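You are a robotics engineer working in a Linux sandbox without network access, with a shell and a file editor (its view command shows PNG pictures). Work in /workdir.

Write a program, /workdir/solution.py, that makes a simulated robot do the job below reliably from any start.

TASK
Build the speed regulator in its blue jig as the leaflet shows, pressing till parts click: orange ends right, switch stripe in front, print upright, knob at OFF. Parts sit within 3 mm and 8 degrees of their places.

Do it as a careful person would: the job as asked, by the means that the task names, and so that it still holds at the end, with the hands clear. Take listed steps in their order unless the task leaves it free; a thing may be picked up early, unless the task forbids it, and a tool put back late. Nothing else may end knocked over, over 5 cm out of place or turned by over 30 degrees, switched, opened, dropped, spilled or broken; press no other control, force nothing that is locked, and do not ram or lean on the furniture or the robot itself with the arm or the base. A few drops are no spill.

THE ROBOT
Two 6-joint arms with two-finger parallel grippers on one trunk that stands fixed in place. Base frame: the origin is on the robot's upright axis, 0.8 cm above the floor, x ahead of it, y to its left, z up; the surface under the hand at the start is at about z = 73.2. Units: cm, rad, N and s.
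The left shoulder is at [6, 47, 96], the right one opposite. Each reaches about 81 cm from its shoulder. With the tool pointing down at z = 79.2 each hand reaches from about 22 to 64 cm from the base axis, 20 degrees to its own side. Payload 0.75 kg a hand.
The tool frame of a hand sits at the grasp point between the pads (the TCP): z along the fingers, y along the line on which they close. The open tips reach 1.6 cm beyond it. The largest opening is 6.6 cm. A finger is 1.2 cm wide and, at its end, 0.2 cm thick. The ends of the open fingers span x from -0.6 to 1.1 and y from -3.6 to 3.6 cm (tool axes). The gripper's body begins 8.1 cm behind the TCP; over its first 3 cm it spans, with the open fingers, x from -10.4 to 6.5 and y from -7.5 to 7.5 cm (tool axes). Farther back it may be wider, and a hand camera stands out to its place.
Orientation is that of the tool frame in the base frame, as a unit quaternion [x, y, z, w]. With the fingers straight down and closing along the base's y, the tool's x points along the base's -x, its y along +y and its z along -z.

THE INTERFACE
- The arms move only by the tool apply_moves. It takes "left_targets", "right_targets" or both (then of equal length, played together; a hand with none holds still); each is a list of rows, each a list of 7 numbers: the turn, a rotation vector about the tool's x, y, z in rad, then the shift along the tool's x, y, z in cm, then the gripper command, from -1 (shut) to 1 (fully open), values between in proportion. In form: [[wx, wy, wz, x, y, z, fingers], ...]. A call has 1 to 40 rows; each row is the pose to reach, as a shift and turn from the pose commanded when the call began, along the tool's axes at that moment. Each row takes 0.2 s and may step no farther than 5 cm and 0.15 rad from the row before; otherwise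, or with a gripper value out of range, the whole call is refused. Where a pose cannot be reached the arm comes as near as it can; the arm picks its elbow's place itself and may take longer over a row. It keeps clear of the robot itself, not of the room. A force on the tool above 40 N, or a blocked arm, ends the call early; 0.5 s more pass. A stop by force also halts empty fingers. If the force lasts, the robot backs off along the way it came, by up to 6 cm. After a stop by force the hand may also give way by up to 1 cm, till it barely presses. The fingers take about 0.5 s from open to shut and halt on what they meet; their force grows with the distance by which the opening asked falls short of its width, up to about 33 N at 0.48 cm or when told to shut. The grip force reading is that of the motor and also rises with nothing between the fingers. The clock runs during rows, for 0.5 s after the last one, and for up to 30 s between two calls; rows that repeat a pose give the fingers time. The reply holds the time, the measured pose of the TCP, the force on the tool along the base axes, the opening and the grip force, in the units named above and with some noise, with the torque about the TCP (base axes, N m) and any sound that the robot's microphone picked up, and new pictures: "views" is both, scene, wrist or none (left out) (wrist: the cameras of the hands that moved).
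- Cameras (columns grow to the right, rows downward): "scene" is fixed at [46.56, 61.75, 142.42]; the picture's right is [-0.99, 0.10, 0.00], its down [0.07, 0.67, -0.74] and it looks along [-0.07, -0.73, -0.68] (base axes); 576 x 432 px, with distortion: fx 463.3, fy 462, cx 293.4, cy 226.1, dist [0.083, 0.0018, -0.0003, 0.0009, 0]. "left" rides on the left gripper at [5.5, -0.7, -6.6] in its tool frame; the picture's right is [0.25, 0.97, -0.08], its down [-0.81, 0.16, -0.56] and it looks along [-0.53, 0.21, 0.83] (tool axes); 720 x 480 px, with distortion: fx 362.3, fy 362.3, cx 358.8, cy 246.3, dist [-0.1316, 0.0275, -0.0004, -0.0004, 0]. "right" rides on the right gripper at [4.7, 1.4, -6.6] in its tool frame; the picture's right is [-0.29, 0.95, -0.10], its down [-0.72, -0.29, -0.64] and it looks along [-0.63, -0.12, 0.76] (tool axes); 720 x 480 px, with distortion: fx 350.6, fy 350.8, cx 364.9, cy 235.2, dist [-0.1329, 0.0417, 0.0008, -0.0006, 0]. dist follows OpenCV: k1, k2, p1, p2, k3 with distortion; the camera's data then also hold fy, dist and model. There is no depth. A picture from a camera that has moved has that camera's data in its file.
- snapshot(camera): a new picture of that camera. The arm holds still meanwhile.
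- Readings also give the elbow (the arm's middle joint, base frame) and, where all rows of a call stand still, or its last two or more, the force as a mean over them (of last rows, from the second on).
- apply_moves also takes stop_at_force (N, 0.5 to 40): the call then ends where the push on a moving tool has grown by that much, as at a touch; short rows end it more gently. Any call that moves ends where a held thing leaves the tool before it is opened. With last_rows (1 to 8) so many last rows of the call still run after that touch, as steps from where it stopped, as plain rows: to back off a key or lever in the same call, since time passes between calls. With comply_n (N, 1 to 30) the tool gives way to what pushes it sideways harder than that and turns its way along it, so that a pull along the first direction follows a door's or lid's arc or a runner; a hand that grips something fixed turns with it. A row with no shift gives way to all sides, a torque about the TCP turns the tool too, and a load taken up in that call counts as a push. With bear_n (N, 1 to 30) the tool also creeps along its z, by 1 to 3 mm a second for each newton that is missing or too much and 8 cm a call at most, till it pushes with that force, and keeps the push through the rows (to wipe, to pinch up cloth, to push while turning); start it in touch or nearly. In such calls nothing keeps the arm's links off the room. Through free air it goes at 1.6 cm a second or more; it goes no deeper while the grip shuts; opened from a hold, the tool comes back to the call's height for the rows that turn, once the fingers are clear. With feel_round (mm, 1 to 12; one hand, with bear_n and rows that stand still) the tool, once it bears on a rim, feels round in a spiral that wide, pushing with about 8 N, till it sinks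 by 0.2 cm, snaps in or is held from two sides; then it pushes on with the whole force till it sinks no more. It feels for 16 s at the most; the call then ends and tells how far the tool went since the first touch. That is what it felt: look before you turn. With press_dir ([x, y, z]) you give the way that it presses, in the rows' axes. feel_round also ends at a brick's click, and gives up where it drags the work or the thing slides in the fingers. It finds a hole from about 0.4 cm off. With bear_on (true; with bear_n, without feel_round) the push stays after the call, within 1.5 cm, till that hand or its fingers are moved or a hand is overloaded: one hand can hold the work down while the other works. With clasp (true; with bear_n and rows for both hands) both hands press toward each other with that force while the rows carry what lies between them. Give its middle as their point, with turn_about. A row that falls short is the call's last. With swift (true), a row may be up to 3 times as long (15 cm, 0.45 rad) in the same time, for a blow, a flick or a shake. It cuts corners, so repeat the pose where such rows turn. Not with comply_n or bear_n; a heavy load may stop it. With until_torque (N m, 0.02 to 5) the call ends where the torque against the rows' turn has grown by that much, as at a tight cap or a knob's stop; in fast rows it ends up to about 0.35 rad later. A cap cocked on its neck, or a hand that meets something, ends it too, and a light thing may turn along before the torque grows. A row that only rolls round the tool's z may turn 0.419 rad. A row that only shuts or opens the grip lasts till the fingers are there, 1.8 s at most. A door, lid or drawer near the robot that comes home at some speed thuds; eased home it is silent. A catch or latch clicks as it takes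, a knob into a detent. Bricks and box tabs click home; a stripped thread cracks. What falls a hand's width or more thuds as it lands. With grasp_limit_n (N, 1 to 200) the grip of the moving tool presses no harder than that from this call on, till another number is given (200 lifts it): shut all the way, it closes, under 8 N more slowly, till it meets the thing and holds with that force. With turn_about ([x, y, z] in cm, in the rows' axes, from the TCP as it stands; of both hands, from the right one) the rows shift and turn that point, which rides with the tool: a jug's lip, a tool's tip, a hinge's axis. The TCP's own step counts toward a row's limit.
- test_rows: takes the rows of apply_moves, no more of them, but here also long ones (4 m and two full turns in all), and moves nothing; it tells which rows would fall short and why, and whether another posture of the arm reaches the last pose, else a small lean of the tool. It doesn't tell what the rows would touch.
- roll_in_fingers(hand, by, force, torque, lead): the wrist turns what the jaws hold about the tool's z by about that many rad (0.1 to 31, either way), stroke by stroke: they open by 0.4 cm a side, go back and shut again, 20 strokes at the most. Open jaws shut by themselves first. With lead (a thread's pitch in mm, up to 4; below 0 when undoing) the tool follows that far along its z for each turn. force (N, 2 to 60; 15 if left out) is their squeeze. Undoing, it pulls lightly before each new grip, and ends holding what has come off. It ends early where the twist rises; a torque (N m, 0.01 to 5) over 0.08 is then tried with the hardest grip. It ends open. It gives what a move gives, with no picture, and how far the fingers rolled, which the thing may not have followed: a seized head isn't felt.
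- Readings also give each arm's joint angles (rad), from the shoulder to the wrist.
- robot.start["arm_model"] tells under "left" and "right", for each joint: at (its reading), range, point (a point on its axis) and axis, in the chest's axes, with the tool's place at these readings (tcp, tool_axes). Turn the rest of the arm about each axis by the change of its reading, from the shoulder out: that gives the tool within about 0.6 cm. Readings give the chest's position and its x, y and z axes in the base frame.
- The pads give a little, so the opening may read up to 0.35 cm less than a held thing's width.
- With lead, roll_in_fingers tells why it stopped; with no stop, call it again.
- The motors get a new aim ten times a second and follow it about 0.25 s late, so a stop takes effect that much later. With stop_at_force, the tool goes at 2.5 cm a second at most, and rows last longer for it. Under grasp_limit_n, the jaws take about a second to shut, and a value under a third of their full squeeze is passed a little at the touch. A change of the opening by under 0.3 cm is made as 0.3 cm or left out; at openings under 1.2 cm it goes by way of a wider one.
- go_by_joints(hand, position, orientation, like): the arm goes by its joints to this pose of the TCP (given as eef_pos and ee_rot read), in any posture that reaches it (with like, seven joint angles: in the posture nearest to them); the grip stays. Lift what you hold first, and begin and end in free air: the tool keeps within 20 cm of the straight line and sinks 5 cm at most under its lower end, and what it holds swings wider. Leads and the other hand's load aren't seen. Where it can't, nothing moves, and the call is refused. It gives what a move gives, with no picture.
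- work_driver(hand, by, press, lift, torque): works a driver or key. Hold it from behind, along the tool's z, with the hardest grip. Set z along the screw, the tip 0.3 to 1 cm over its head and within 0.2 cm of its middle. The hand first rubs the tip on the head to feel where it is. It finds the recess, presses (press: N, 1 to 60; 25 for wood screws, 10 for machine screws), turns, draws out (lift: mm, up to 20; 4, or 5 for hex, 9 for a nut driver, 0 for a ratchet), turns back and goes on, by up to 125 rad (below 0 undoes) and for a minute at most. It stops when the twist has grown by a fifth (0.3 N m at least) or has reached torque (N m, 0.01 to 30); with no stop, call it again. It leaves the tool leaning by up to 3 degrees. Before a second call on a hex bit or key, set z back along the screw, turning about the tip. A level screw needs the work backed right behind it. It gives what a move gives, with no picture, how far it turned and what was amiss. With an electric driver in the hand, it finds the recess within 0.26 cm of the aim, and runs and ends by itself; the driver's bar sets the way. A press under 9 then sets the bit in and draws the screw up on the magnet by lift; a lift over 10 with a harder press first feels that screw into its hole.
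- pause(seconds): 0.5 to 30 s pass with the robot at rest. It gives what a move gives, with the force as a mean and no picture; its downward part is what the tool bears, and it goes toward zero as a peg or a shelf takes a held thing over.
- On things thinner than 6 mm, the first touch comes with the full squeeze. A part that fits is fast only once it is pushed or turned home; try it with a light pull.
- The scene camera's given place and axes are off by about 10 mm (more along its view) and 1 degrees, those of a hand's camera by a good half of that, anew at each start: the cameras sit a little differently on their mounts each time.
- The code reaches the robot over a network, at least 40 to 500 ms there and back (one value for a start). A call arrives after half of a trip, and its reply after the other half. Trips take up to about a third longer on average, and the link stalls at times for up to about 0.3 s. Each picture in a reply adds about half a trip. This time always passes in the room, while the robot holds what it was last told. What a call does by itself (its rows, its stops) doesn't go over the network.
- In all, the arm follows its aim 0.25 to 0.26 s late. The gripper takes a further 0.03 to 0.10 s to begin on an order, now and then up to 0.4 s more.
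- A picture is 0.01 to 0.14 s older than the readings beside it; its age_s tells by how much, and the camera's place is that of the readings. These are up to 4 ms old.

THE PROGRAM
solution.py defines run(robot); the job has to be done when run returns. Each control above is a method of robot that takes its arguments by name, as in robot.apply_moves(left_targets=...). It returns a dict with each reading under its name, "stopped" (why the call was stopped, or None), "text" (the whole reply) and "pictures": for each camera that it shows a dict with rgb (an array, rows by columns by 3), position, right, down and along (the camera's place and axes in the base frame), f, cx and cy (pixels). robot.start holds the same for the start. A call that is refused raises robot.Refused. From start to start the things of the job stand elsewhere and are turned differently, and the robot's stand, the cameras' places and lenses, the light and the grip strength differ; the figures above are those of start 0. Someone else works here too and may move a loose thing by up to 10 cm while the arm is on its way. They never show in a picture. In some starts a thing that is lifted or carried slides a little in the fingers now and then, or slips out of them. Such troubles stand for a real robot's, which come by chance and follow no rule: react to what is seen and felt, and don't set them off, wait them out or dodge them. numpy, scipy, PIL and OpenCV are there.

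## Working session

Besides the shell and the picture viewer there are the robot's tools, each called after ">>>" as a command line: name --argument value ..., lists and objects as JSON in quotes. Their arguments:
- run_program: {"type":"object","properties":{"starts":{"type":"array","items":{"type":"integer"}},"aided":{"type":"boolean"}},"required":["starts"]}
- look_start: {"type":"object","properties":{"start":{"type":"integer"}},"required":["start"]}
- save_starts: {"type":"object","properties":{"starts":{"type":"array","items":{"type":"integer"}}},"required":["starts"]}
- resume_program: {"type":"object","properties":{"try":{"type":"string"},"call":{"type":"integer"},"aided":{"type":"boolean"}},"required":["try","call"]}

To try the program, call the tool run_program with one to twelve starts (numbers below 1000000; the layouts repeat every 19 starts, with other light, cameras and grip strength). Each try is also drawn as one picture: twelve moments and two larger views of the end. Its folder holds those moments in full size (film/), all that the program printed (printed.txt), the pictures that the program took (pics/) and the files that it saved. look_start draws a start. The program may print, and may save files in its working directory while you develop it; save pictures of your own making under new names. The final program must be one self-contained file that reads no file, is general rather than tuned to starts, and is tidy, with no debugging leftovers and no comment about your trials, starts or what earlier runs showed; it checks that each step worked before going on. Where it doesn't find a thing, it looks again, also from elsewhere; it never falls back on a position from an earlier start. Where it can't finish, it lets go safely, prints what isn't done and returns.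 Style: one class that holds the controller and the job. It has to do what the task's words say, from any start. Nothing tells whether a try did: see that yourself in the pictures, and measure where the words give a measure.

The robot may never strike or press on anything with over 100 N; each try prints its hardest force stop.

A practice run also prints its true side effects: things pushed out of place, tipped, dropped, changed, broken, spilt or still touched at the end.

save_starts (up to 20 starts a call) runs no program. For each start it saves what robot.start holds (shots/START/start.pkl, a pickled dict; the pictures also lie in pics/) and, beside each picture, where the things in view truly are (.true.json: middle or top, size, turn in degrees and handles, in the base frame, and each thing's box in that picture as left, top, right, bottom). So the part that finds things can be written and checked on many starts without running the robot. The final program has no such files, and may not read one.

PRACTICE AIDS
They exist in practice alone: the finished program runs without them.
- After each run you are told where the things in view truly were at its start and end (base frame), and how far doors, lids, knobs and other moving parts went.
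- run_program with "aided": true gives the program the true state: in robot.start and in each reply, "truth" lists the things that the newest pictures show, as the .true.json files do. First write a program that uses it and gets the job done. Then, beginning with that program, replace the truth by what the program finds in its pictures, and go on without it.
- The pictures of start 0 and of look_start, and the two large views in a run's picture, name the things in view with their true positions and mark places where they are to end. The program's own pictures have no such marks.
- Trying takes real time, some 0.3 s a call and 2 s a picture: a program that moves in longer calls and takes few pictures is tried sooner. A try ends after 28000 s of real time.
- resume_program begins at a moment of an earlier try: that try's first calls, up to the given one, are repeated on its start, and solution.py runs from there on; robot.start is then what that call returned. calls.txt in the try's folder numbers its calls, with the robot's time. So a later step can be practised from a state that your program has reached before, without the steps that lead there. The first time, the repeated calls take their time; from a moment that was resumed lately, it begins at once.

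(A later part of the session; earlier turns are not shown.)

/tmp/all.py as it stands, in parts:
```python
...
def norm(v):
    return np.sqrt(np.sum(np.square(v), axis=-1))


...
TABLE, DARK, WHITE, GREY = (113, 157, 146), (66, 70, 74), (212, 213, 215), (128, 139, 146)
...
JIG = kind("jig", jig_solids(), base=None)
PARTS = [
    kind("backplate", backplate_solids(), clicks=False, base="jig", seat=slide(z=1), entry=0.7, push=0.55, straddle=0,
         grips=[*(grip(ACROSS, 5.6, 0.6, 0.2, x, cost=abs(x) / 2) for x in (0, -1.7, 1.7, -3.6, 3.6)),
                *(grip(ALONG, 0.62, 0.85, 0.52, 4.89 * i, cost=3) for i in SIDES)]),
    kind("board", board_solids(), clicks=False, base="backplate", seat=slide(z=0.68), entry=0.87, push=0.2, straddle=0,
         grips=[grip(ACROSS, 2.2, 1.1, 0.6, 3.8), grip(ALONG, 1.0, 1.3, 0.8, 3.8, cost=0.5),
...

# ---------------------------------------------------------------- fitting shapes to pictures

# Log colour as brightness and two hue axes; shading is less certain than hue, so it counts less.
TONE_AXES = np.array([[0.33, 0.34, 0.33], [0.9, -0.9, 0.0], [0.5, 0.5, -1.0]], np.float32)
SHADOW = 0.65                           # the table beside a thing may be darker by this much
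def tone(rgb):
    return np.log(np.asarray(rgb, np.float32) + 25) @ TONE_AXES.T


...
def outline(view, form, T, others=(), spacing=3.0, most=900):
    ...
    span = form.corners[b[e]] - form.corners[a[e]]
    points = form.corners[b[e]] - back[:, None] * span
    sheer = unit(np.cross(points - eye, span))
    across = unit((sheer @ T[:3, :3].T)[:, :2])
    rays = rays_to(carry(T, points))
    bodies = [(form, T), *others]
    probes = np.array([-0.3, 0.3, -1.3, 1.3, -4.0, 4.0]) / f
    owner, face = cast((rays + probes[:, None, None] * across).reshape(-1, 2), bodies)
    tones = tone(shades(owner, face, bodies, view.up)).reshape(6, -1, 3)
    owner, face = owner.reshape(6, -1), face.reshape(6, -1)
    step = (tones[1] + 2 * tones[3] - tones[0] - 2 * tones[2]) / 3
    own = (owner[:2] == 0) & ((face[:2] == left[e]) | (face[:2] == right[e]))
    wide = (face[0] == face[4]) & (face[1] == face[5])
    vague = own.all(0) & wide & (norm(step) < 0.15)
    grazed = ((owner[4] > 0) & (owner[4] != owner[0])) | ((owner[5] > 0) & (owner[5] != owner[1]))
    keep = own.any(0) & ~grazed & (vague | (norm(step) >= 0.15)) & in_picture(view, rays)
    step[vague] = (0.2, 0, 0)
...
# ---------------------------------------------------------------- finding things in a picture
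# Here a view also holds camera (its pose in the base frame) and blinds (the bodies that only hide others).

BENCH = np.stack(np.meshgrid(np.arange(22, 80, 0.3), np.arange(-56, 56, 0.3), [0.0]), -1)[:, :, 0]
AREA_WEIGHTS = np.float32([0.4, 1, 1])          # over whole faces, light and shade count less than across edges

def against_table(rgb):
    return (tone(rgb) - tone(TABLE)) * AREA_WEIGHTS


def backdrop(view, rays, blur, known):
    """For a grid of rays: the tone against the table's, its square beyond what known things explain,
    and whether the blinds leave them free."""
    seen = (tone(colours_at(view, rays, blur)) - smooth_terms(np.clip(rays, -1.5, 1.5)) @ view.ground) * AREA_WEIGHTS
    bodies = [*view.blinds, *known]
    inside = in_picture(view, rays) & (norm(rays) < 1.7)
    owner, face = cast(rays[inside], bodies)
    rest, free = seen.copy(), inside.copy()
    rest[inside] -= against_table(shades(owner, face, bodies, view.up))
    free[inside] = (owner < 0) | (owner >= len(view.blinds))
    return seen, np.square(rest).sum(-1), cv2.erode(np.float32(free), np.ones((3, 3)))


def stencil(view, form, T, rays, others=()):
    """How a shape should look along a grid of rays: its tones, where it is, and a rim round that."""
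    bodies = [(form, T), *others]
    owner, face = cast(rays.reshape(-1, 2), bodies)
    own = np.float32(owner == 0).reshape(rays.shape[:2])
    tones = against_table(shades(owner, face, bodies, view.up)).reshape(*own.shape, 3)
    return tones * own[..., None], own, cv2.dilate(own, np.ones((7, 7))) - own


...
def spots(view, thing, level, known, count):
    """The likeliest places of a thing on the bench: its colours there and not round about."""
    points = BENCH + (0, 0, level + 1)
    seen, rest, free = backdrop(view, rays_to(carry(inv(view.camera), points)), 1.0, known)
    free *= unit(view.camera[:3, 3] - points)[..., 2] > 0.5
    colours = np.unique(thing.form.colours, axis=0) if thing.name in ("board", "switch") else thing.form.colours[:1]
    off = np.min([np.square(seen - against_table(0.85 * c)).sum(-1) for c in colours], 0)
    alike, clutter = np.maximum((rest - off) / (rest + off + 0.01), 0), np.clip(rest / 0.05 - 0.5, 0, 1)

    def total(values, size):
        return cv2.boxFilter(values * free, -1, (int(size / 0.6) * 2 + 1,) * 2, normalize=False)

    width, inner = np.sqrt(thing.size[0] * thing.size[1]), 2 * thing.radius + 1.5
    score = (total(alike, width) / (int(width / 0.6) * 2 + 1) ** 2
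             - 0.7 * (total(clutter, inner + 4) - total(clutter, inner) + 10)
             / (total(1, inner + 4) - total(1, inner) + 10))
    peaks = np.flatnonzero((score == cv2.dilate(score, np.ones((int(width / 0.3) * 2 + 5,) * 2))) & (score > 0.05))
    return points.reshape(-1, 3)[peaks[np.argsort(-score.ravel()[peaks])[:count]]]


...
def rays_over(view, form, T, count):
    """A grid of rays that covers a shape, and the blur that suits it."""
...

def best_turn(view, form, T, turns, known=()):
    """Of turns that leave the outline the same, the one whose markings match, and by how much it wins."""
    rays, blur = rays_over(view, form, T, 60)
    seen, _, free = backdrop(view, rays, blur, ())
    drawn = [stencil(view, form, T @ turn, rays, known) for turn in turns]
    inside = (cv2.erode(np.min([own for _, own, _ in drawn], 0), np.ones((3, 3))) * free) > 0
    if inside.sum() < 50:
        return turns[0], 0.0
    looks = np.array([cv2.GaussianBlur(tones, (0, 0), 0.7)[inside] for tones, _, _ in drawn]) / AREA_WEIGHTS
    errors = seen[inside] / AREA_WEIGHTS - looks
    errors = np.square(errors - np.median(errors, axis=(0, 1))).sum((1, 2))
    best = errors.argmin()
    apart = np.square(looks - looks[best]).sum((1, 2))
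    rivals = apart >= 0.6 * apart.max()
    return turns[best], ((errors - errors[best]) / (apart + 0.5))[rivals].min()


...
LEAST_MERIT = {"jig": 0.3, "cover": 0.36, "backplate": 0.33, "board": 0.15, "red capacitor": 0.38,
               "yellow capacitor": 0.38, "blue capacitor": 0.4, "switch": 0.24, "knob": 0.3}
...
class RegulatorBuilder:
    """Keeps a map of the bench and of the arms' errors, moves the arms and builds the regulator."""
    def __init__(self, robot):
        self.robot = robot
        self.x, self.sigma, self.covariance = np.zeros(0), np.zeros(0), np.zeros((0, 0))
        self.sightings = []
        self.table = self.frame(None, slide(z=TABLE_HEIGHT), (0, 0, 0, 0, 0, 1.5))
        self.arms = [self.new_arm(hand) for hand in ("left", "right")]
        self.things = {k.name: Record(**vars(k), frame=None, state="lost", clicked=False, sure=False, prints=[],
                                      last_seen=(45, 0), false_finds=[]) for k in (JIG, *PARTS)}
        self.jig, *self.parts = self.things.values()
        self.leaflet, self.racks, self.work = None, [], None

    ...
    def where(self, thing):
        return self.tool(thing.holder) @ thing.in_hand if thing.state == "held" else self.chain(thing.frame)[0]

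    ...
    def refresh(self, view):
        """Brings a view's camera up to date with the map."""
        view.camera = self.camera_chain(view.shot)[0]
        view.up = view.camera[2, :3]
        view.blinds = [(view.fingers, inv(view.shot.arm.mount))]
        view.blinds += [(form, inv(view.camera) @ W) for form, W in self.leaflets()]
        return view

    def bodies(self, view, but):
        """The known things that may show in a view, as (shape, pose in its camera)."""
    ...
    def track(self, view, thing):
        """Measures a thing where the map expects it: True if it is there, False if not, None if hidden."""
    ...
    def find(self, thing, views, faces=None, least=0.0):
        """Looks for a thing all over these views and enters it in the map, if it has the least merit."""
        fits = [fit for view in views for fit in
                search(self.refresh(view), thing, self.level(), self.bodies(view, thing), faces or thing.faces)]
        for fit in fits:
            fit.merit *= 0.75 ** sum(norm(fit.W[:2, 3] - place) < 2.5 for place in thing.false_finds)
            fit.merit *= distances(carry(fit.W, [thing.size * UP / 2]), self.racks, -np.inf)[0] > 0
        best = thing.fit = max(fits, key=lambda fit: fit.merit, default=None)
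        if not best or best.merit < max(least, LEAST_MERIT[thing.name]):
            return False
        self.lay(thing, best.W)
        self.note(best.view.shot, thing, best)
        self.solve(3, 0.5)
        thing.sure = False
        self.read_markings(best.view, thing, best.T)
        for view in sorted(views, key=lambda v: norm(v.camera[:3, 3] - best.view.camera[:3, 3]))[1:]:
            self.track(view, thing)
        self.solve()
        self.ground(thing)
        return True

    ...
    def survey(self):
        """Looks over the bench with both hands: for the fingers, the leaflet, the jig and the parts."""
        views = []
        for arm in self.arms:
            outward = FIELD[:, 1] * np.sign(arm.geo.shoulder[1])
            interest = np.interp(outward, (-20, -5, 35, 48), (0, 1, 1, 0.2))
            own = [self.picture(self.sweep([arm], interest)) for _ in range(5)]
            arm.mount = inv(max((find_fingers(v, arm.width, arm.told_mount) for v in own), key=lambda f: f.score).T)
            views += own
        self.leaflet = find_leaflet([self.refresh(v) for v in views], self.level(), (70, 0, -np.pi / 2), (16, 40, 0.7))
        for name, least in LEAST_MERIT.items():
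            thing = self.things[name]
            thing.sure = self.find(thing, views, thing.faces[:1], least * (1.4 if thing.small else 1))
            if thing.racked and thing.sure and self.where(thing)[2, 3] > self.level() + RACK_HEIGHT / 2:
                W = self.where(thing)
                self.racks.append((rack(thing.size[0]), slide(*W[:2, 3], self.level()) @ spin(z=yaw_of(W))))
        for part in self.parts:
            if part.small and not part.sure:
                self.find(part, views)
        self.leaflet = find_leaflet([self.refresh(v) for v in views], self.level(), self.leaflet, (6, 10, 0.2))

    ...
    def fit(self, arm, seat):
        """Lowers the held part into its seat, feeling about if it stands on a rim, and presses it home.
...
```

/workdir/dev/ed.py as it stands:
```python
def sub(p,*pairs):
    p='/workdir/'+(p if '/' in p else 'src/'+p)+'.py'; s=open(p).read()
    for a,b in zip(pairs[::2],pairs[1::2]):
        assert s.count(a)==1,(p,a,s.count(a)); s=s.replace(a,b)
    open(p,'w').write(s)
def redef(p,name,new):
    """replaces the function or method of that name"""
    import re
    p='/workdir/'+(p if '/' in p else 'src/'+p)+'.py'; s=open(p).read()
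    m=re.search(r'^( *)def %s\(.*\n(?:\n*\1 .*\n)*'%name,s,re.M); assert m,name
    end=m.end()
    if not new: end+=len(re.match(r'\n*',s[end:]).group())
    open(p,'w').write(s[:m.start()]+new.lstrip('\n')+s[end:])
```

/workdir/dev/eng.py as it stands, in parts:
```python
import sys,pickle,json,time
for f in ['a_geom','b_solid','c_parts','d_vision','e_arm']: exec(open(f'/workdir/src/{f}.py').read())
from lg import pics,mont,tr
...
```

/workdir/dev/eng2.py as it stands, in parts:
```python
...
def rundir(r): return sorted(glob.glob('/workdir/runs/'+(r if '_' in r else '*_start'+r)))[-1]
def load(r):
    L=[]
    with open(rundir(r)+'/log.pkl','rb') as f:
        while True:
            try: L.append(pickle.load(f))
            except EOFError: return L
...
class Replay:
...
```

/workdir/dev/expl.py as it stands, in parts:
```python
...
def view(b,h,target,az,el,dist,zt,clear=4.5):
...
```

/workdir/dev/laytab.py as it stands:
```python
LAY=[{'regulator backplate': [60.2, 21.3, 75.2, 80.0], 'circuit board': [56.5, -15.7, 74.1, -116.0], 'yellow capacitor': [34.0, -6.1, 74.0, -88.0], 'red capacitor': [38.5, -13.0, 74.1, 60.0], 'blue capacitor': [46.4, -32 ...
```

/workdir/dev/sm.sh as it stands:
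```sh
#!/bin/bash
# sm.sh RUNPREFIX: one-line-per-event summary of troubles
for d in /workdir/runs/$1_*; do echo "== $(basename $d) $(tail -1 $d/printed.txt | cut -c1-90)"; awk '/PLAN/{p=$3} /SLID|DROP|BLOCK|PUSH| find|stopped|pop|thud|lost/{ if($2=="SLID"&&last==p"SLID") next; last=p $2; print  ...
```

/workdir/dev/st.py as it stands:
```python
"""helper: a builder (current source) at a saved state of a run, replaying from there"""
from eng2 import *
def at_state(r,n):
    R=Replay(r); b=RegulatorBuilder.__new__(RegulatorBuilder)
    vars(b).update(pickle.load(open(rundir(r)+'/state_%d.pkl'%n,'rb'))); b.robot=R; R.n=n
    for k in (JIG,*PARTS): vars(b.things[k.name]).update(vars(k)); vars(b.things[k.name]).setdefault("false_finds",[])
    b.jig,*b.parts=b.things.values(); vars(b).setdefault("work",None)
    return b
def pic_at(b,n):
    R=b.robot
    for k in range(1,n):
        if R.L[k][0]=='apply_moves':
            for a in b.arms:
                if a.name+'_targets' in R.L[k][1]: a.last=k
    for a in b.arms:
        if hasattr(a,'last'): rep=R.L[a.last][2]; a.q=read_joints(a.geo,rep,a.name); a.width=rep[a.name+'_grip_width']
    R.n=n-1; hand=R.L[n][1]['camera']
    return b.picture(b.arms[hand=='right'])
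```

>>> run_program --starts '[312,313,314,315,316,317,318,319,320,321,322,323]' --aided false

```text
start 312: the program ran to its end; ended at 746 s after 389 calls; force stops 0; side effects: none; picture: runs/029_start312/film.png
truly, at the start (base frame, cm): regulator backplate middle [65.4, 14.5, 76.6], turned -105.0 degrees; circuit board middle [47.7, 19.3, 75.4], turned -121.0 degrees; yellow capacitor middle [37.4, -3.9, 75.3], turned -141.0 degrees; red capacitor middle [52.9, -31.2, 75.4], turned -96.0 degrees; blue capacitor middle [51.2, -38.1, 75.5], turned 96.0 degrees; rotary switch middle [38.1, -21.7, 76.5], turned -86.0 degrees; regulator cover middle [54.7, -23.6, 75.7], turned -105.0 degrees; regulator knob middle [41.9, -12.5, 75.4], turned -92.0 degrees
truly, at the end (base frame, cm): regulator backplate middle [54.4, -4.9, 76.3], turned -99.0 degrees; circuit board middle [54.4, -4.9, 77.1], turned -99.0 degrees; yellow capacitor middle [55.0, -1.2, 77.2], turned -98.0 degrees; regulator cover middle [54.4, -4.9, 77.9], turned -99.0 degrees; regulator knob middle [54.4, -4.9, 80.1], turned -100.0 degrees
The speed regulator is built.
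real 732 cpu 76 clicks 6

start 313: the program ran to its end; ended at 761 s after 391 calls; force stops 0; side effects: none; picture: runs/029_start313/film.png
truly, at the start (base frame, cm): regulator backplate middle [36.7, 12.0, 74.6], turned -83.0 degrees; circuit board middle [53.3, 25.4, 75.9], turned -82.0 degrees; yellow capacitor middle [39.2, 4.7, 74.5], turned -80.0 degrees; red capacitor middle [34.7, -12.6, 74.6], turned -65.0 degrees; blue capacitor middle [36.2, -16.9, 74.7], turned -102.0 degrees; rotary switch middle [41.3, -16.4, 75.8], turned -96.0 degrees; regulator cover middle [60.7, -12.2, 75.0], turned -78.0 degrees; regulator knob middle [50.1, -19.7, 74.6], turned -74.0 degrees
truly, at the end (base frame, cm): regulator backplate middle [49.0, 4.6, 75.6], turned -82.0 degrees; regulator cover middle [49.0, 4.6, 77.1], turned -82.0 degrees; regulator knob middle [49.0, 4.6, 79.4], turned -81.0 degrees
The speed regulator is built.
real 738 cpu 72 clicks 6

start 314: the program ran to its end; ended at 735 s after 400 calls; force stops 0; side effects: none; picture: runs/029_start314/film.png
truly, at the start (base frame, cm): regulator backplate middle [40.5, 19.0, 74.7], turned -53.0 degrees; circuit board middle [57.2, 27.5, 76.0], turned -87.0 degrees; yellow capacitor middle [46.6, -4.5, 74.7], turned -60.0 degrees; red capacitor middle [46.6, -18.9, 74.8], turned 89.0 degrees; blue capacitor middle [45.8, -12.9, 74.9], turned 116.0 degrees; rotary switch middle [43.9, -28.0, 75.9], turned -73.0 degrees; regulator cover middle [57.3, -13.5, 75.1], turned -67.0 degrees; regulator knob middle [69.1, -17.6, 74.8], turned -57.0 degrees
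truly, at the end (base frame, cm): regulator backplate middle [51.4, 7.1, 75.7], turned -86.0 degrees; regulator cover middle [51.4, 7.1, 77.2], turned -86.0 degrees; regulator knob middle [51.5, 7.1, 79.5], turned -85.0 degrees
The speed regulator is built.
real 698 cpu 66 clicks 6

start 315: the program ran to its end; ended at 807 s after 333 calls; force stops 0; side effects: none; picture: runs/029_start315/film.png
truly, at the start (base frame, cm): regulator backplate middle [43.3, 11.3, 75.7], turned -69.0 degrees; circuit board middle [60.2, 22.9, 77.0], turned -91.0 degrees; yellow capacitor middle [35.3, 1.3, 75.6], turned -67.0 degrees; red capacitor middle [57.6, -30.0, 75.7], turned 59.0 degrees; blue capacitor middle [48.0, -21.2, 75.8], turned -75.0 degrees; rotary switch middle [42.7, -23.2, 76.9], turned -58.0 degrees; regulator cover middle [61.2, -13.6, 76.1], turned -105.0 degrees; regulator knob middle [51.9, -19.1, 75.7], turned -145.0 degrees
truly, at the end (base frame, cm): rotary switch middle [53.1, 3.1, 78.8], turned -91.0 degrees; regulator cover middle [53.0, 3.1, 78.2], turned -91.0 degrees
The speed regulator is built.
real 713 cpu 59 clicks 6

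start 316: the program ran to its end; ended at 495 s after 269 calls; force stops 0; side effects: none; picture: runs/029_start316/film.png
truly, at the start (base frame, cm): regulator backplate middle [62.0, 15.5, 75.5], turned -116.0 degrees; circuit board middle [64.6, -18.9, 74.4], turned -108.0 degrees; yellow capacitor middle [45.2, -23.1, 74.2], turned -107.0 degrees; red capacitor middle [38.9, -17.6, 74.3], turned 111.0 degrees; blue capacitor middle [52.1, -18.0, 74.4], turned 115.0 degrees; rotary switch middle [46.2, -31.5, 75.5], turned -105.0 degrees; regulator cover middle [49.2, 16.7, 74.7], turned -107.0 degrees; regulator knob middle [57.6, -37.5, 74.3], turned -99.0 degrees
truly, at the end (base frame, cm): regulator backplate middle [52.6, -5.0, 75.3], turned -100.0 degrees; circuit board middle [52.5, -5.0, 76.1], turned -100.0 degrees; yellow capacitor middle [53.2, -1.4, 76.1], turned 80.0 degrees; red capacitor middle [52.9, -2.7, 76.2], turned -100.0 degrees; regulator cover middle [52.6, -5.0, 76.8], turned -100.0 degrees; regulator knob middle [52.5, -5.0, 79.0], turned -101.0 degrees
The speed regulator is built.
real 534 cpu 50 clicks 6

start 317: the program ran to its end; ended at 569 s after 305 calls; force stops 0; side effects: none; picture: runs/029_start317/film.png
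truly, at the start (base frame, cm): regulator backplate middle [59.7, 22.8, 76.4], turned -85.0 degrees; circuit board middle [54.8, -21.4, 75.4], turned 101.0 degrees; yellow capacitor middle [35.8, -0.1, 75.3], turned -80.0 degrees; red capacitor middle [37.2, -24.1, 75.4], turned -124.0 degrees; blue capacitor middle [38.9, -6.9, 75.5], turned -130.0 degrees; rotary switch middle [47.6, -25.7, 76.5], turned -108.0 degrees; regulator cover middle [44.2, 22.4, 75.7], turned 82.0 degrees; regulator knob middle [42.3, -30.3, 75.4], turned -115.0 degrees
truly, at the end (base frame, cm): regulator backplate middle [51.6, 1.5, 76.3], turned -95.0 degrees; rotary switch middle [51.5, 1.5, 78.4], turned -94.0 degrees; regulator cover middle [51.6, 1.5, 77.8], turned -96.0 degrees; regulator knob middle [51.5, 1.5, 80.1], turned -97.0 degrees
The speed regulator is built.
real 601 cpu 53 clicks 6

start 318: the program ran to its end; ended at 892 s after 421 calls; force stops 0; side effects: none; picture: runs/029_start318/film.png
truly, at the start (base frame, cm): regulator backplate middle [66.0, 11.3, 76.9], turned 61.0 degrees; circuit board middle [55.8, 17.8, 75.8], turned 123.0 degrees; yellow capacitor middle [37.7, -10.6, 75.7], turned -65.0 degrees; red capacitor middle [58.6, -35.1, 75.8], turned -66.0 degrees; blue capacitor middle [44.9, -12.8, 75.9], turned -77.0 degrees; rotary switch middle [51.4, -22.3, 76.9], turned -57.0 degrees; regulator cover middle [59.5, -24.4, 76.1], turned -102.0 degrees; regulator knob middle [34.8, -21.9, 75.8], turned -58.0 degrees
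truly, at the end (base frame, cm): regulator backplate middle [55.0, -4.8, 76.7], turned -101.0 degrees; rotary switch middle [55.0, -4.8, 78.8], turned -101.0 degrees; regulator cover middle [55.0, -4.8, 78.2], turned -101.0 degrees; regulator knob middle [55.0, -4.8, 80.5], turned -102.0 degrees
The speed regulator is built.
real 841 cpu 118 clicks 6

start 319: the program ran to its end; ended at 708 s after 319 calls; force stops 0; side effects: none; picture: runs/029_start319/film.png
truly, at the start (base frame, cm): regulator backplate middle [55.2, -30.2, 75.4], turned 98.0 degrees; circuit board middle [63.2, 13.0, 76.7], turned -101.0 degrees; yellow capacitor middle [31.4, -4.8, 75.4], turned -120.0 degrees; red capacitor middle [38.4, -18.9, 75.5], turned -109.0 degrees; blue capacitor middle [48.0, -30.9, 75.6], turned 78.0 degrees; rotary switch middle [37.8, -31.4, 76.6], turned -121.0 degrees; regulator cover middle [41.0, 5.4, 75.8], turned 90.0 degrees; regulator knob middle [38.6, -24.9, 75.5], turned -120.0 degrees
truly, at the end (base frame, cm): regulator backplate middle [52.4, -5.3, 76.4], turned -101.0 degrees; circuit board middle [52.4, -5.2, 77.2], turned -101.0 degrees; yellow capacitor middle [53.1, -1.6, 77.3], turned 79.0 degrees; regulator cover middle [52.4, -5.3, 77.9], turned -101.0 degrees; regulator knob middle [52.4, -5.2, 80.2], turned -102.0 degrees
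The speed regulator is built.
real 681 cpu 62 clicks 6

start 320: the program ran to its end; ended at 717 s after 381 calls; force stops 0; side effects: none; picture: runs/029_start320/film.png
truly, at the start (base frame, cm): regulator backplate middle [50.1, -27.0, 75.4], turned -101.0 degrees; circuit board middle [63.4, 11.9, 76.5], turned -110.0 degrees; yellow capacitor middle [43.7, -8.3, 75.4], turned -95.0 degrees; red capacitor middle [44.6, -35.3, 75.5], turned 81.0 degrees; blue capacitor middle [57.2, -29.6, 75.6], turned -94.0 degrees; rotary switch middle [33.8, -36.6, 76.6], turned -138.0 degrees; regulator cover middle [47.3, 8.6, 75.8], turned -136.0 degrees; regulator knob middle [37.5, -10.5, 75.5], turned -82.0 degrees
truly, at the end (base frame, cm): regulator backplate middle [52.1, -7.2, 76.4], turned -104.0 degrees; circuit board middle [52.1, -7.1, 77.2], turned -104.0 degrees; yellow capacitor middle [53.0, -3.5, 77.3], turned -103.0 degrees; red capacitor middle [52.7, -4.9, 77.4], turned -105.0 degrees; rotary switch middle [52.1, -7.1, 78.5], turned -104.0 degrees; regulator cover middle [52.1, -7.2, 77.9], turned -104.0 degrees; regulator knob middle [52.1, -7.1, 80.2], turned -106.0 degrees
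The speed regulator is built.
real 672 cpu 67 clicks 6

start 321: the program ran to its end; ended at 742 s after 375 calls; force stops 0; side effects: none; picture: runs/029_start321/film.png
truly, at the start (base frame, cm): regulator backplate middle [57.8, 29.4, 75.5], turned 82.0 degrees; circuit board middle [64.4, -5.6, 74.4], turned 68.0 degrees; yellow capacitor middle [44.2, -7.3, 74.2], turned -123.0 degrees; red capacitor middle [60.3, -14.2, 74.3], turned 75.0 degrees; blue capacitor middle [59.2, -24.6, 74.4], turned 97.0 degrees; rotary switch middle [41.2, -21.2, 75.5], turned -65.0 degrees; regulator cover middle [38.1, 25.2, 74.7], turned -72.0 degrees; regulator knob middle [36.6, 1.5, 74.3], turned -77.0 degrees
truly, at the end (base frame, cm): regulator backplate middle [54.0, 8.4, 75.3], turned -85.0 degrees; regulator cover middle [54.0, 8.4, 76.8], turned -85.0 degrees; regulator knob middle [54.0, 8.4, 79.0], turned -86.0 degrees
The speed regulator is built.
real 704 cpu 65 clicks 6

start 322: the program ran to its end; ended at 654 s after 349 calls; force stops 0; side effects: none; picture: runs/029_start322/film.png
truly, at the start (base frame, cm): regulator backplate middle [58.3, 27.1, 75.4], turned 102.0 degrees; circuit board middle [63.2, -14.0, 74.3], turned -104.0 degrees; yellow capacitor middle [36.4, -1.2, 74.2], turned 116.0 degrees; red capacitor middle [44.9, -9.1, 74.3], turned 94.0 degrees; blue capacitor middle [51.5, -22.7, 74.4], turned -80.0 degrees; rotary switch middle [45.5, -25.1, 75.4], turned -102.0 degrees; regulator cover middle [41.1, 15.2, 74.6], turned 72.0 degrees; regulator knob middle [59.1, -25.0, 74.3], turned -113.0 degrees
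truly, at the end (base frame, cm): regulator backplate middle [52.6, 6.5, 75.2], turned -90.0 degrees; regulator cover middle [52.6, 6.5, 76.7], turned -90.0 degrees; regulator knob middle [52.6, 6.4, 79.0], turned -91.0 degrees
The speed regulator is built.
real 636 cpu 58 clicks 6

start 323: the program ran to its end; ended at 734 s after 336 calls; force stops 0; side effects: none; picture: runs/029_start323/film.png
truly, at the start (base frame, cm): regulator backplate middle [60.2, 21.3, 75.2], turned 80.0 degrees; circuit board middle [56.5, -15.7, 74.1], turned -116.0 degrees; yellow capacitor middle [34.0, -6.1, 74.0], turned -88.0 degrees; red capacitor middle [38.5, -13.0, 74.1], turned 60.0 degrees; blue capacitor middle [46.4, -32.3, 74.2], turned -65.0 degrees; rotary switch middle [37.7, -20.7, 75.2], turned -95.0 degrees; regulator cover middle [40.8, 21.1, 74.4], turned 73.0 degrees; regulator knob middle [48.1, -9.9, 74.1], turned -79.0 degrees
truly, at the end (base frame, cm): rotary switch middle [52.0, 3.1, 77.1], turned -94.0 degrees; regulator cover middle [52.0, 3.1, 76.5], turned -94.0 degrees
The speed regulator is built.
real 681 cpu 57 clicks 6
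```

```bash
cd /workdir; dev/sm.sh 029 8; python3 - <<'EOF'
import cv2,numpy as np,glob
ims=[]
for s in (315,323):
    a=cv2.imread('runs/029_start%d/film.png'%s)[600:,:640]
    b=cv2.imread(sorted(glob.glob('runs/029_start%d/pics/*.png'%s))[-1])
    ims.append(np.hstack([a,cv2.resize(b,(600,400))]))
cv2.imwrite('/tmp/m.png',np.vstack(ims))
EOF
tail -n2 runs/029_start315/trace.txt runs/029_start323/trace.txt
```

```text
== 029_start312 real 732 cpu 76 clicks 6
board: 95  find board True 0.65 at[37.93 8.97 .95] up[.00 .00 1.00] z[-.00 .00] yaw -49
board: 98  find board False 0.63 
board: 130    !! stopped in row 6 (right hand): the held thing left the tool; the commanded pose is now the measured one {} w 0.0
board: 132   DROPPED board
board: 135  find board True 0.61 at[32.21 11.84 .95] up[-.00 .00 1.00] z[-.00 -.00] yaw -90
board: 137  find board False 0.60 
knob: 349   SLID 0.83 [-.4 -.3 3.5][-.04 .01 -.10] -> [-.1 -.1 3.4][-.05 .03 -.01]
== 029_start313 real 738 cpu 72 clicks 6
red: 138   SLID 0.57 [-.3 .9 .6][-.13 -.03 -.19] -> [-.0 .1 .1][.03 -.00 -.03]
switch: 229   SLID 0.55 [.3 -1.1 -.4][.08 .00 -.36] -> [.2 -1.1 -.3][.11 -.00 -.29]
switch: 263    !! None {'heard': 'pop'} w 1.87
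switch: 267 PUSH switch left lean 10
knob: 346   SLID 0.87 [-.2 -.0 4.9][-.07 .03 -.11] -> [.1 .1 4.8][-.07 .05 -.01]
== 029_start314 real 698 cpu 66 clicks 6
yellow: 115 PUSH yellow capacitor left lean -0
== 029_start315 real 713 cpu 59 clicks 6
yellow: 91   SLID 0.08 [.0 .0 .0][.00 -.01 .00] -> [.0 .0 .0][.00 .00 .00]
== 029_start316 real 534 cpu 50 clicks 6
== 029_start317 real 601 cpu 53 clicks 6
: 22  find knob False 0.40 
blue: 201 PUSH blue capacitor right lean 20
cover: 274  find knob False 0.31 
== 029_start318 real 841 cpu 118 clicks 6
: 22  find switch False 0.20 
: 22  find knob False 0.27 
: 22  find switch False 0.20 
: 22  find knob False 0.27 
backplate: 32   SLID 0.19 [.5 -1.3 -.3][.06 .00 .00] -> [.0 .0 .0][.00 .00 .00]
board: 100  find board True 0.38 at[26.50 -2.36 .95] up[-.00 .00 1.00] z[-.00 .00] yaw 124
board: 102  find board False 0.00 
blue: 226  find switch False 0.00 
== 029_start319 real 681 cpu 62 clicks 6
== 029_start320 real 672 cpu 67 clicks 6
board: 75  find board True 0.56 at[63.14 13.56 1.99] up[-.14 -.00 .99] z[-.04 -.13] yaw -105
board: 77  find board False 0.60 
board: 79  find board False 0.56 
board: 90    !! stopped in row 5 (left hand): the held thing left the tool; the commanded pose is now the measured one {} w 0.0
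board: 92   DROPPED board
board: 94  find board True 0.57 at[63.32 12.89 1.93] up[-.12 .01 .99] z[-.03 -.12] yaw -96
board: 96  find board False 0.58 
board: 98  find board False 0.48 
== 029_start321 real 704 cpu 65 clicks 6
yellow: 141    !! None {'heard': 'pop'} w 1.89
yellow: 145 PUSH yellow capacitor left lean 10
red: 161  find red ca True 0.75 at[60.72 -14.76 .86] up[.00 .00 1.00] z[.00 -.00] yaw 73
red: 164  find red ca True 0.75 at[60.45 -14.87 .86] up[.00 .00 1.00] z[.00 -.00] yaw 74
== 029_start322 real 636 cpu 58 clicks 6
== 029_start323 real 681 cpu 57 clicks 6
==> runs/029_start315/trace.txt <==
332   track knob True 0.99 0.82 1.00 [-.2 -.9 .2][-.01 -.07 -.04]
332  CHECK knob None True [.1 .1 -.4][-.08 .07 -.05]

==> runs/029_start323/trace.txt <==
335   track knob True 1.00 0.87 1.00 [-.3 .4 -1.0][-.07 .03 .12]
335  CHECK knob None True [-.1 -.1 -.9][-.02 .04 -.23]
```

View /tmp/m.png

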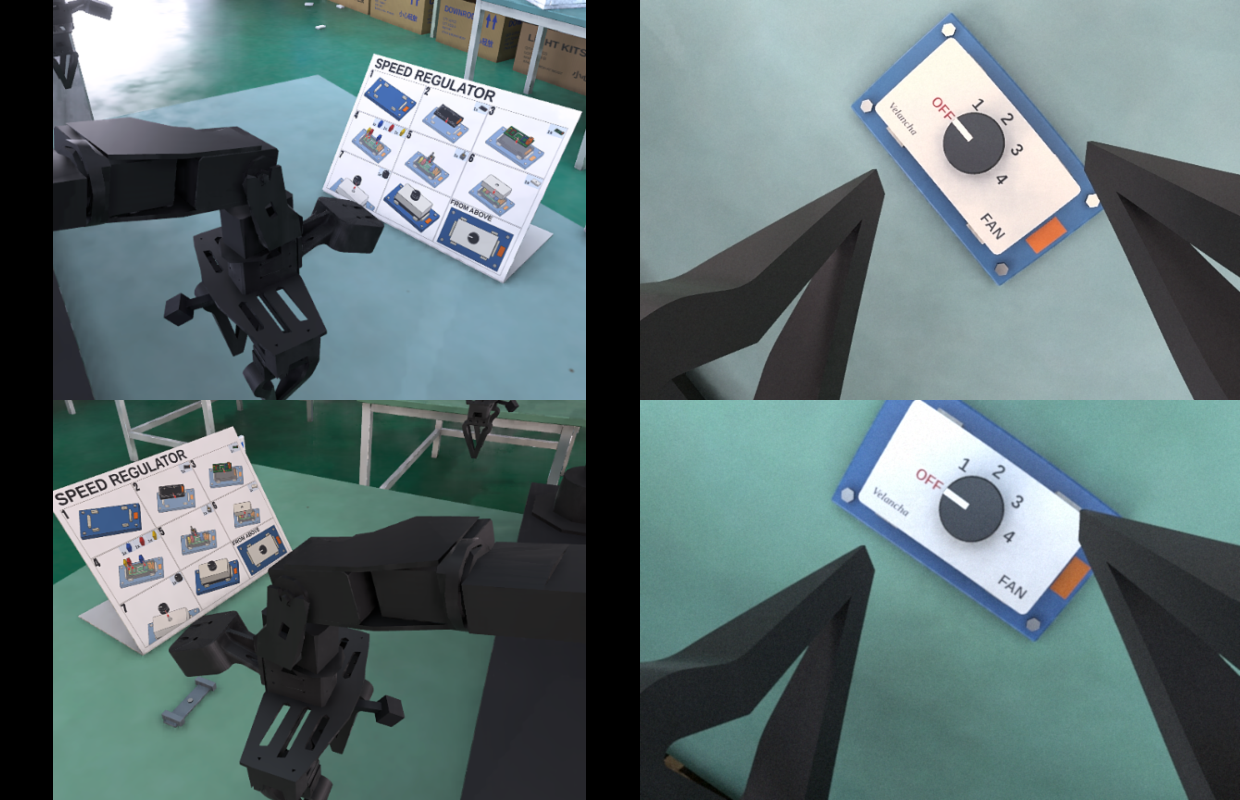

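```bash
cd /workdir/dev; export OMP_NUM_THREADS=1 OPENBLAS_NUM_THREADS=1; grep -v '\.track' ../runs/029_start318/trace.txt | cut -c1-140 | head -34; grep -n 'find\|EXAM' ../runs/029_start318/trace.txt | tail -8 | cut -c1-140; cat pm.py | head -5; python3 pm.py 029_start318 12 14 16 18 20 22
```

```text
22  .find jig True 0.71 at[55.33 -4.84 .85] up[.00 -.00 1.00] z[.00 .00] yaw -101
22  .find cover True 0.61 at[59.78 -24.50 1.20] up[.00 .00 1.00] z[-.00 .00] yaw -103
22  .find backpl True 0.51 at[66.47 11.18 1.97] up[.00 .00 1.00] z[-.00 -.00] yaw 61
22  .find board True 0.40 at[56.29 17.63 .95] up[.00 -.00 1.00] z[.00 -.00] yaw 124
22  .find red ca True 0.84 at[58.88 -35.23 .86] up[-.00 -.00 1.00] z[-.00 .00] yaw 116
22  .find yellow True 0.79 at[38.08 -10.65 .76] up[-.00 -.00 1.00] z[-.00 -.00] yaw 116
22  .find blue c True 0.68 at[45.24 -12.91 .96] up[-.00 -.00 1.00] z[-.00 .00] yaw 103
22  find switch False 0.20 
22  find knob False 0.27 
22  find switch False 0.20 
22  find knob False 0.27 
22 survey level 74.94 jig [-.0 -.0 -101.3][55.32 -4.90 74.94] leaflet [81.59 -19.94 -1.70]
22 PLAN backplate at[66.42 11.15 1.96] up[.00 .00 1.00] z[-.00 -.00] yaw 61 left cost 9.5 w 0.6 lean 32 stop [33 8] up[.00 -.00 1.00]
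25   track jig True 0.78 0.81 0.39 [.0 .1 .1][.12 .08 .08]
25   track backpl True 0.64 0.44 0.70 [-.6 -.3 -.0][-.02 .05 .09]
27   track backpl True 0.70 0.35 0.63 [-.2 -.1 .0][-.03 -.03 .02]
29   descend x2  [-.06 -.04 -.17]
30     nudge tipz 2.07 [-.01 -.07 -.16] F [-7 6 2] w 2.0
31     grip tipz 2.14  F [-1 0 2] w 0.51
32   SLID 0.19 [.5 -1.3 -.3][.06 .00 .00] -> [.0 .0 .0][.00 .00 .00]
36   load 0.33 [1.2 -.9 -1.2][.07 .01 .01] -> [.5 -.7 -1.0][.03 -.01 .05]
37   descend x1  [.08 -.08 .12]
38   load 0.64 [12.2 -1.7 -.5][-.11 .02 .20] -> [12.3 -1.5 -.6][-.07 -.00 .11]
39   descend x1  [.01 .07 .03]
40   load 0.70 [.4 -.7 .3][-.04 .02 .05] -> [.3 -.3 .1][-.01 .02 .02]
41     nudge z 0.83 [-.03 -.06 -.26] F [-6 5 4] w 0.49
42     nudge z 0.72 [.00 -.03 -.11] F [-6 6 9] w 0.49
44     grip z 0.71  F [-2 2 -0] w 2.0
45 PLAN backplate at[32.90 7.50 .78] up[.00 -.00 1.00] z[.00 -.00] yaw -90 right cost 3.4 w 5.6 lean 24 seat
48   track backpl True 0.81 0.72 1.00 [.2 .3 .4][.19 .10 .01]
50   track backpl True 0.71 0.75 0.96 [.2 -.1 -.0][.03 -.01 -.00]
52   descend x2  [-.03 .07 .00]
53     nudge tipz 0.43 [.01 .02 -.38] F [-1 -4 1] w 6.59
54     grip tipz 0.48  F [-3 -4 1] w 5.51
405:381  find knob True 0.40 at[54.88 -33.08 1.40] up[-1.00 -.00 -.00] z[.77 .64] yaw 40
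407:384  find knob False 0.00 
408:384  EXAMINED lost 
411:386  find knob False 0.00 
414:388  find knob False 0.30 
418:390  find knob True 0.36 at[34.83 -22.62 .43] up[.01 -.02 1.00] z[.01 .02] yaw -56
422:392  find knob False 0.23 
423:392  EXAMINED at[35.14 -22.07 .86] up[-.00 .00 1.00] z[-.00 -.00] yaw -59 
"""pm.py RUN call... : montage of the program's pictures -> /tmp/m.png"""
import sys,glob,cv2,pickle,numpy as np
d=sorted(glob.glob('/workdir/runs/'+(sys.argv[1] if '_' in sys.argv[1] else '*_start'+sys.argv[1])))[-1]
ims=[]; want=[int(c) for c in sys.argv[2:]]
with open(d+'/log.pkl','rb') as f:
```

View /tmp/m.png

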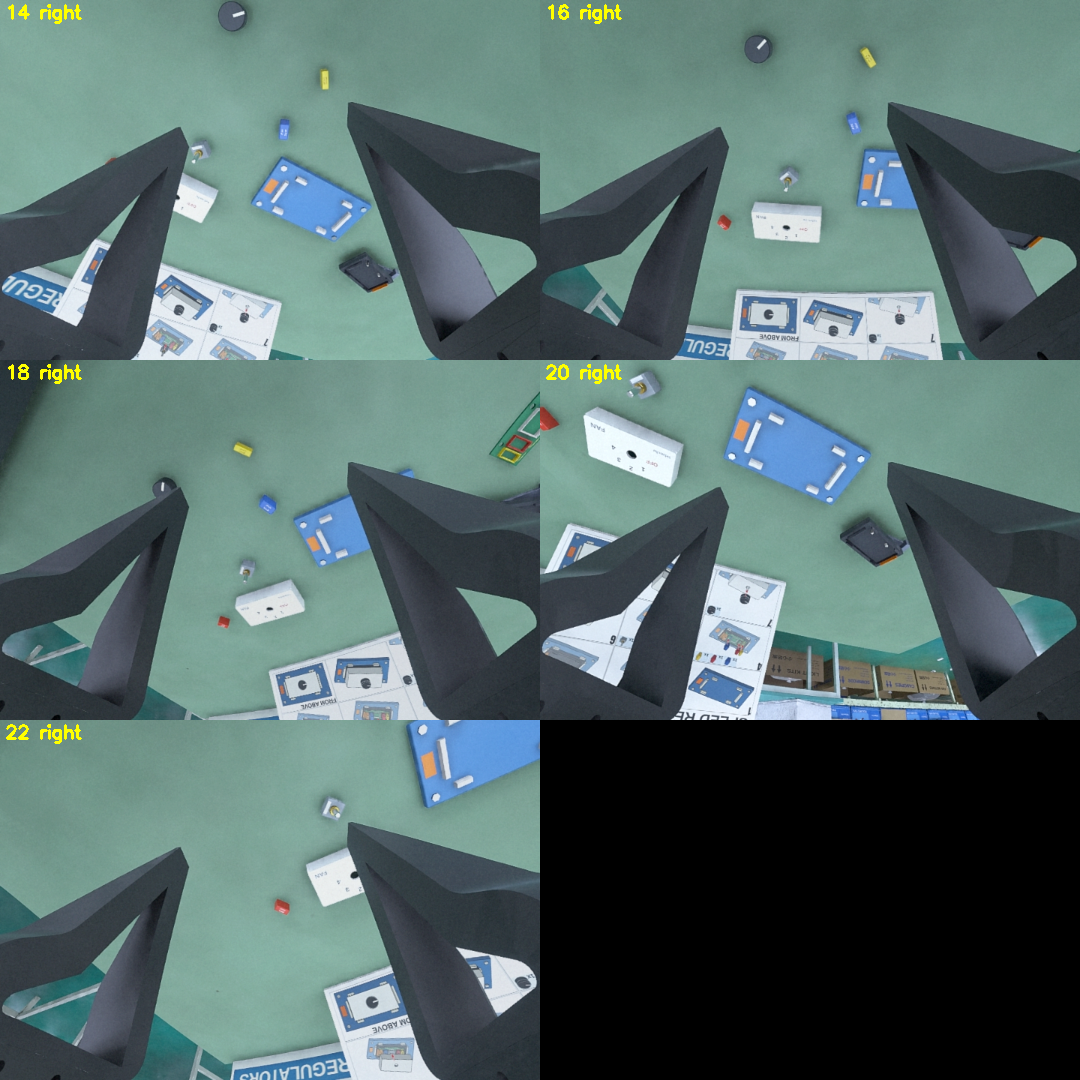

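```bash
cd /workdir/dev; export OMP_NUM_THREADS=1 OPENBLAS_NUM_THREADS=1; cat > t5.py <<'EOF'
from st import *
out={}
for r in sorted(os.listdir('../runs'))[int(sys.argv[1])::2]:
    R=Replay(r,30); b=RegulatorBuilder.__new__(RegulatorBuilder)
    n=min(int(f[6:-4]) for f in os.listdir('../runs/'+r) if f.startswith('state_'))
    vars(b).update(pickle.load(open(rundir(r)+'/state_%d.pkl'%n,'rb'))); b.robot=R
    for k in (JIG,*PARTS): vars(b.things[k.name]).update(vars(k))
    res={}
    for k in range(1,n+1):
        if R.L[k][0]!='snapshot': continue
        v=pic_at(b,k)
        for t in b.things.values():
            if t.frame and b.track(v,t) and t.fit.shown>.6:
                T=t.fit.T; known=b.bodies(v,t)
                rays,blur=rays_over(v,t.form,T,30); seen,rest,free=backdrop(v,rays,blur,known); tones,own,rim=stencil(v,t.form,T,rays,known)
                m=(cv2.erode(own,np.ones((3,3)))*free)>0
                if m.sum()>30: res.setdefault((v.shot.arm.name,t.name),[]).append(np.median((seen-tones)[m],0)/AREA_WEIGHTS)
    out[r]={k:np.mean(x,0) for k,x in res.items()}
pickle.dump(out,open('/tmp/col%s.pkl'%sys.argv[1],'wb'))
EOF
python3 t5.py 0 & python3 t5.py 1; wait; cat > t6.py <<'EOF'
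import pickle,numpy as np,warnings; warnings.simplefilter('ignore')
np.set_printoptions(precision=3,suppress=True,linewidth=170)
D={**pickle.load(open('/tmp/col0.pkl','rb')),**pickle.load(open('/tmp/col1.pkl','rb'))}
N=['jig','cover','backplate','board','yellow capacitor','red capacitor','blue capacitor','switch','knob']; rs=sorted(D)
A=np.array([[[D[r].get((h,n),[np.nan]*3) for h in('left','right')] for n in N] for r in rs]); M=np.nanmean(A,2)
mu=np.nanmean(M,0); C=np.nanmean((M-mu)[:,:4],1); C2=np.nanmean((M-mu)[:,1:3],1)
for i,n in enumerate(N): print(n[:6].ljust(7),'mean',mu[i],'sd',np.nanstd(M[:,i],0),'less big4',np.nanstd(M[:,i]-C,0),'less cov,back',np.nanstd(M[:,i]-C2,0),'L-R',np.nanstd(A[:,i,0]-A[:,i,1],0))
print(M[rs.index('029_start318')]); print(len(rs),np.sort(C,0)[[0,1,2,-3,-2,-1]])
EOF
python3 t6.py
```

```text
Traceback (most recent call last):
  File "/workdir/dev/t5.py", line 11, in <module>
    v=pic_at(b,k)
  File "/workdir/dev/st.py", line 18, in pic_at
    return b.picture(b.arms[hand=='right'])
           ~~~~~~~~~^^^^^^^^^^^^^^^^^^^^^^^
  File "/tmp/all.py", line 1260, in picture
    view = as_view(self.listen(self.robot.snapshot(camera=arm.name))["pictures"][arm.name])
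                   ~~~~~~~~~~~^^^^^^^^^^^^^^^^^^^^^^^^^^^^^^^^^^^^^^
  File "/tmp/all.py", line 1089, in listen
    if self.work and self.work.clicks:
       ^^^^^^^^^
AttributeError: 'RegulatorBuilder' object has no attribute 'work'
Traceback (most recent call last):
  File "/workdir/dev/t5.py", line 11, in <module>
    v=pic_at(b,k)
  File "/workdir/dev/st.py", line 18, in pic_at
    return b.picture(b.arms[hand=='right'])
           ~~~~~~~~~^^^^^^^^^^^^^^^^^^^^^^^
  File "/tmp/all.py", line 1260, in picture
    view = as_view(self.listen(self.robot.snapshot(camera=arm.name))["pictures"][arm.name])
                   ~~~~~~~~~~~^^^^^^^^^^^^^^^^^^^^^^^^^^^^^^^^^^^^^^
  File "/tmp/all.py", line 1089, in listen
    if self.work and self.work.clicks:
       ^^^^^^^^^
AttributeError: 'RegulatorBuilder' object has no attribute 'work'
Traceback (most recent call last):
  File "/workdir/dev/t6.py", line 3, in <module>
    D={**pickle.load(open('/tmp/col0.pkl','rb')),**pickle.load(open('/tmp/col1.pkl','rb'))}
                     ~~~~^^^^^^^^^^^^^^^^^^^^^^
FileNotFoundError: [Errno 2] No such file or directory: '/tmp/col0.pkl'
```

```bash
cd /workdir/dev; export OMP_NUM_THREADS=1 OPENBLAS_NUM_THREADS=1; sed -i 's/; b.robot=R$/; b.robot=R; b.work=None/' t5.py; python3 t5.py 0 & python3 t5.py 1; wait; python3 t6.py
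```

```text
jig     mean [ 0.027  0.012 -0.025] sd [0.083 0.058 0.068] less big4 [0.03  0.026 0.023] less cov,back [0.047 0.036 0.03 ] L-R [0.02  0.023 0.033]
cover   mean [-0.031 -0.004 -0.055] sd [0.094 0.043 0.062] less big4 [0.044 0.018 0.02 ] less cov,back [0.035 0.01  0.012] L-R [0.038 0.027 0.032]
backpl  mean [-0.038 -0.003 -0.049] sd [0.095 0.045 0.06 ] less big4 [0.041 0.014 0.011] less cov,back [0.035 0.01  0.012] L-R [0.053 0.02  0.016]
board   mean [-0.047  0.021 -0.013] sd [0.089 0.048 0.067] less big4 [0.043 0.018 0.021] less cov,back [0.063 0.026 0.027] L-R [0.09  0.038 0.047]
yellow  mean [ 0.025  0.004 -0.015] sd [0.082 0.046 0.1  ] less big4 [0.053 0.024 0.093] less cov,back [0.065 0.021 0.091] L-R [0.094 0.041 0.182]
red ca  mean [-0.043  0.074  0.024] sd [0.097 0.088 0.085] less big4 [0.054 0.089 0.083] less cov,back [0.065 0.085 0.08 ] L-R [0.084 0.099 0.091]
blue c  mean [ 0.01  -0.028 -0.094] sd [0.093 0.063 0.079] less big4 [0.055 0.046 0.057] less cov,back [0.064 0.051 0.059] L-R [0.052 0.044 0.065]
switch  mean [ 0.011  0.008 -0.033] sd [0.088 0.042 0.057] less big4 [0.055 0.02  0.017] less cov,back [0.063 0.022 0.016] L-R [0.048 0.014 0.011]
knob    mean [-0.018 -0.012 -0.033] sd [0.074 0.041 0.055] less big4 [0.043 0.016 0.015] less cov,back [0.049 0.017 0.016] L-R [0.059 0.023 0.016]
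[[ 0.128 -0.089 -0.161]
 [ 0.002 -0.043 -0.126]
 [-0.04  -0.058 -0.168]
 [ 0.044 -0.101 -0.143]
 [ 0.131 -0.052  0.063]
 [ 0.054  0.187  0.076]
 [ 0.205 -0.103 -0.262]
 [   nan    nan    nan]
 [   nan    nan    nan]]
72 [[-0.163 -0.085 -0.114]
 [-0.143 -0.083 -0.103]
 [-0.136 -0.079 -0.082]
 [ 0.157  0.081  0.106]
 [ 0.161  0.093  0.115]
 [ 0.167  0.111  0.117]]
```

```bash
cd /workdir/dev; export OMP_NUM_THREADS=1 OPENBLAS_NUM_THREADS=1; cat > sv.py <<'EOF'
"""sv.py OUT I: replays the surveys (every second, from I) with the current source; merit of the find / best elsewhere"""
import eng2; from eng2 import *
from laytab import LAY
F=[]; _s=search
def s2(*a):
    r=_s(*a); F.extend(r); return r
eng2.search=s2
class B(RegulatorBuilder):
    def find(s,t,*a,**k):
        del F[:]; r=super().find(t,*a,**k)
        tr=[np.array(v[:2]) for n,v in s.lay_.items() if t.name in n]
        ok=[f.merit for f in F if tr and norm(f.W[:2,3]-tr[0])<5]; bad=[f.merit for f in F if not tr or norm(f.W[:2,3]-tr[0])>=5]
        s.res.setdefault(t.name,(max(ok,default=0),max(bad,default=0),bool(r and norm(s.where(t)[:2,3]-tr[0])<3))); return r
if len(sys.argv)>2:
    out={}
    for r in sorted(os.listdir('../runs'))[int(sys.argv[2])::2]:
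        b=B(Replay(r,40)); b.res=out[r]={}; b.lay_=LAY[int(r.split('start')[1])%19]
        try: b.survey()
        except End as e: print(r,repr(e))
    pickle.dump(out,open('/tmp/sv_%s_%s.pkl'%tuple(sys.argv[1:3]),'wb'))
else:
    D={k:v for i in (0,1) for k,v in pickle.load(open('/tmp/sv_%s_%d.pkl'%(sys.argv[1],i),'rb')).items()}
    for n in LEAST_MERIT:
        a=np.array([d[n] for d in D.values()]); print(n[:6].ljust(7),LEAST_MERIT[n],'true',np.sort(a[:,0])[[0,1,2,5,len(a)//2]].round(2),'false',np.sort(a[:,1])[[-6,-3,-2,-1]].round(2),[r[-3:] for r in D if not D[r][n][2]])
EOF
time (python3 sv.py old 0 & python3 sv.py old 1; wait); python3 sv.py old
python3 - <<'EOF'
from ed import *
redef('d_vision','shades','''
def shades(view, owner, face, bodies):
    """Expected tone, against the table's, of what rays meet: faces look the darker the less they face upward."""
    tones = np.zeros((len(owner), 3), np.float32)
    for b, (form, T) in enumerate(bodies):
        f = face[owner == b]
        aside = 1 - np.maximum(form.planes[f, :3] @ (T[:3, :3].T @ view.up), -0.2)
        tones[owner == b] = tone(form.colours[f] * (1 - aside[:, None] * (0.42, 0.39, 0.43))) - view.table
    return tones
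''')
sub('d_vision','tones = tone(shades(owner, face, bodies, view.up)).reshape','tones = shades(view, owner, face, bodies).reshape')
redef('f_find','against_table','')
sub('f_find','rest[inside] -= against_table(shades(owner, face, bodies, view.up))','rest[inside] -= shades(view, owner, face, bodies) * AREA_WEIGHTS',
'tones = against_table(shades(owner, face, bodies, view.up)).reshape(*own.shape, 3)','tones = shades(view, owner, face, bodies).reshape(*own.shape, 3) * AREA_WEIGHTS',
'off = np.min([np.square(seen - against_table(0.85 * c)).sum(-1) for c in colours], 0)','off = np.min([np.square(seen - (tone(0.85 * c) - view.table) * AREA_WEIGHTS).sum(-1) for c in colours], 0)',
'# Here a view also holds camera (its pose in the base frame) and blinds (the bodies that only hide others).\n','',
'def best_turn(','''def implied_table(view, form, T):
    """The table's tone that goes with the look of a shape, whose colours are known, at T."""
    rays, blur = rays_over(view, form, T, 30)
    seen, _, free = backdrop(view, rays, blur, ())
    tones, own, _ = stencil(view, form, T, rays)
    return view.table + np.median((tones - seen)[own * free > 0], axis=0) / AREA_WEIGHTS


def best_turn(''')
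sub('d_vision','fitting shapes to pictures\n','''fitting shapes to pictures
# The controller adds to each view: camera (its pose in the base frame), up (in its axes),
# table (the table's tone among the colours above) and blinds (the bodies that only hide others).
''')
sub('p_see','        view.up = view.camera[2, :3]\n','        view.up, view.table = view.camera[2, :3], np.median(self.table_tones, axis=0)\n',
'''            if thing.racked and thing.sure and''','''            if thing.sure and not thing.small:
                self.table_tones.append(implied_table(thing.found.view, thing.form, thing.found.T))
            if thing.racked and thing.sure and''','best = thing.fit = max(','best = thing.found = max(')
sub('m_class','self.leaflet, self.racks, self.work = None, [], None','self.leaflet, self.racks, self.table_tones, self.work = None, [], [tone(TABLE)], None')
sub('dev/st','vars(b).setdefault("work",None)','vars(b).setdefault("work",None); vars(b).setdefault("table_tones",[tone(TABLE)])')
EOF
grep -n '\.fit\b' ../src/*.py
```

```text
Still running in the background as job /tmp/bash_jobs.1000/e65a4ea9e712 (pid 9874).
```

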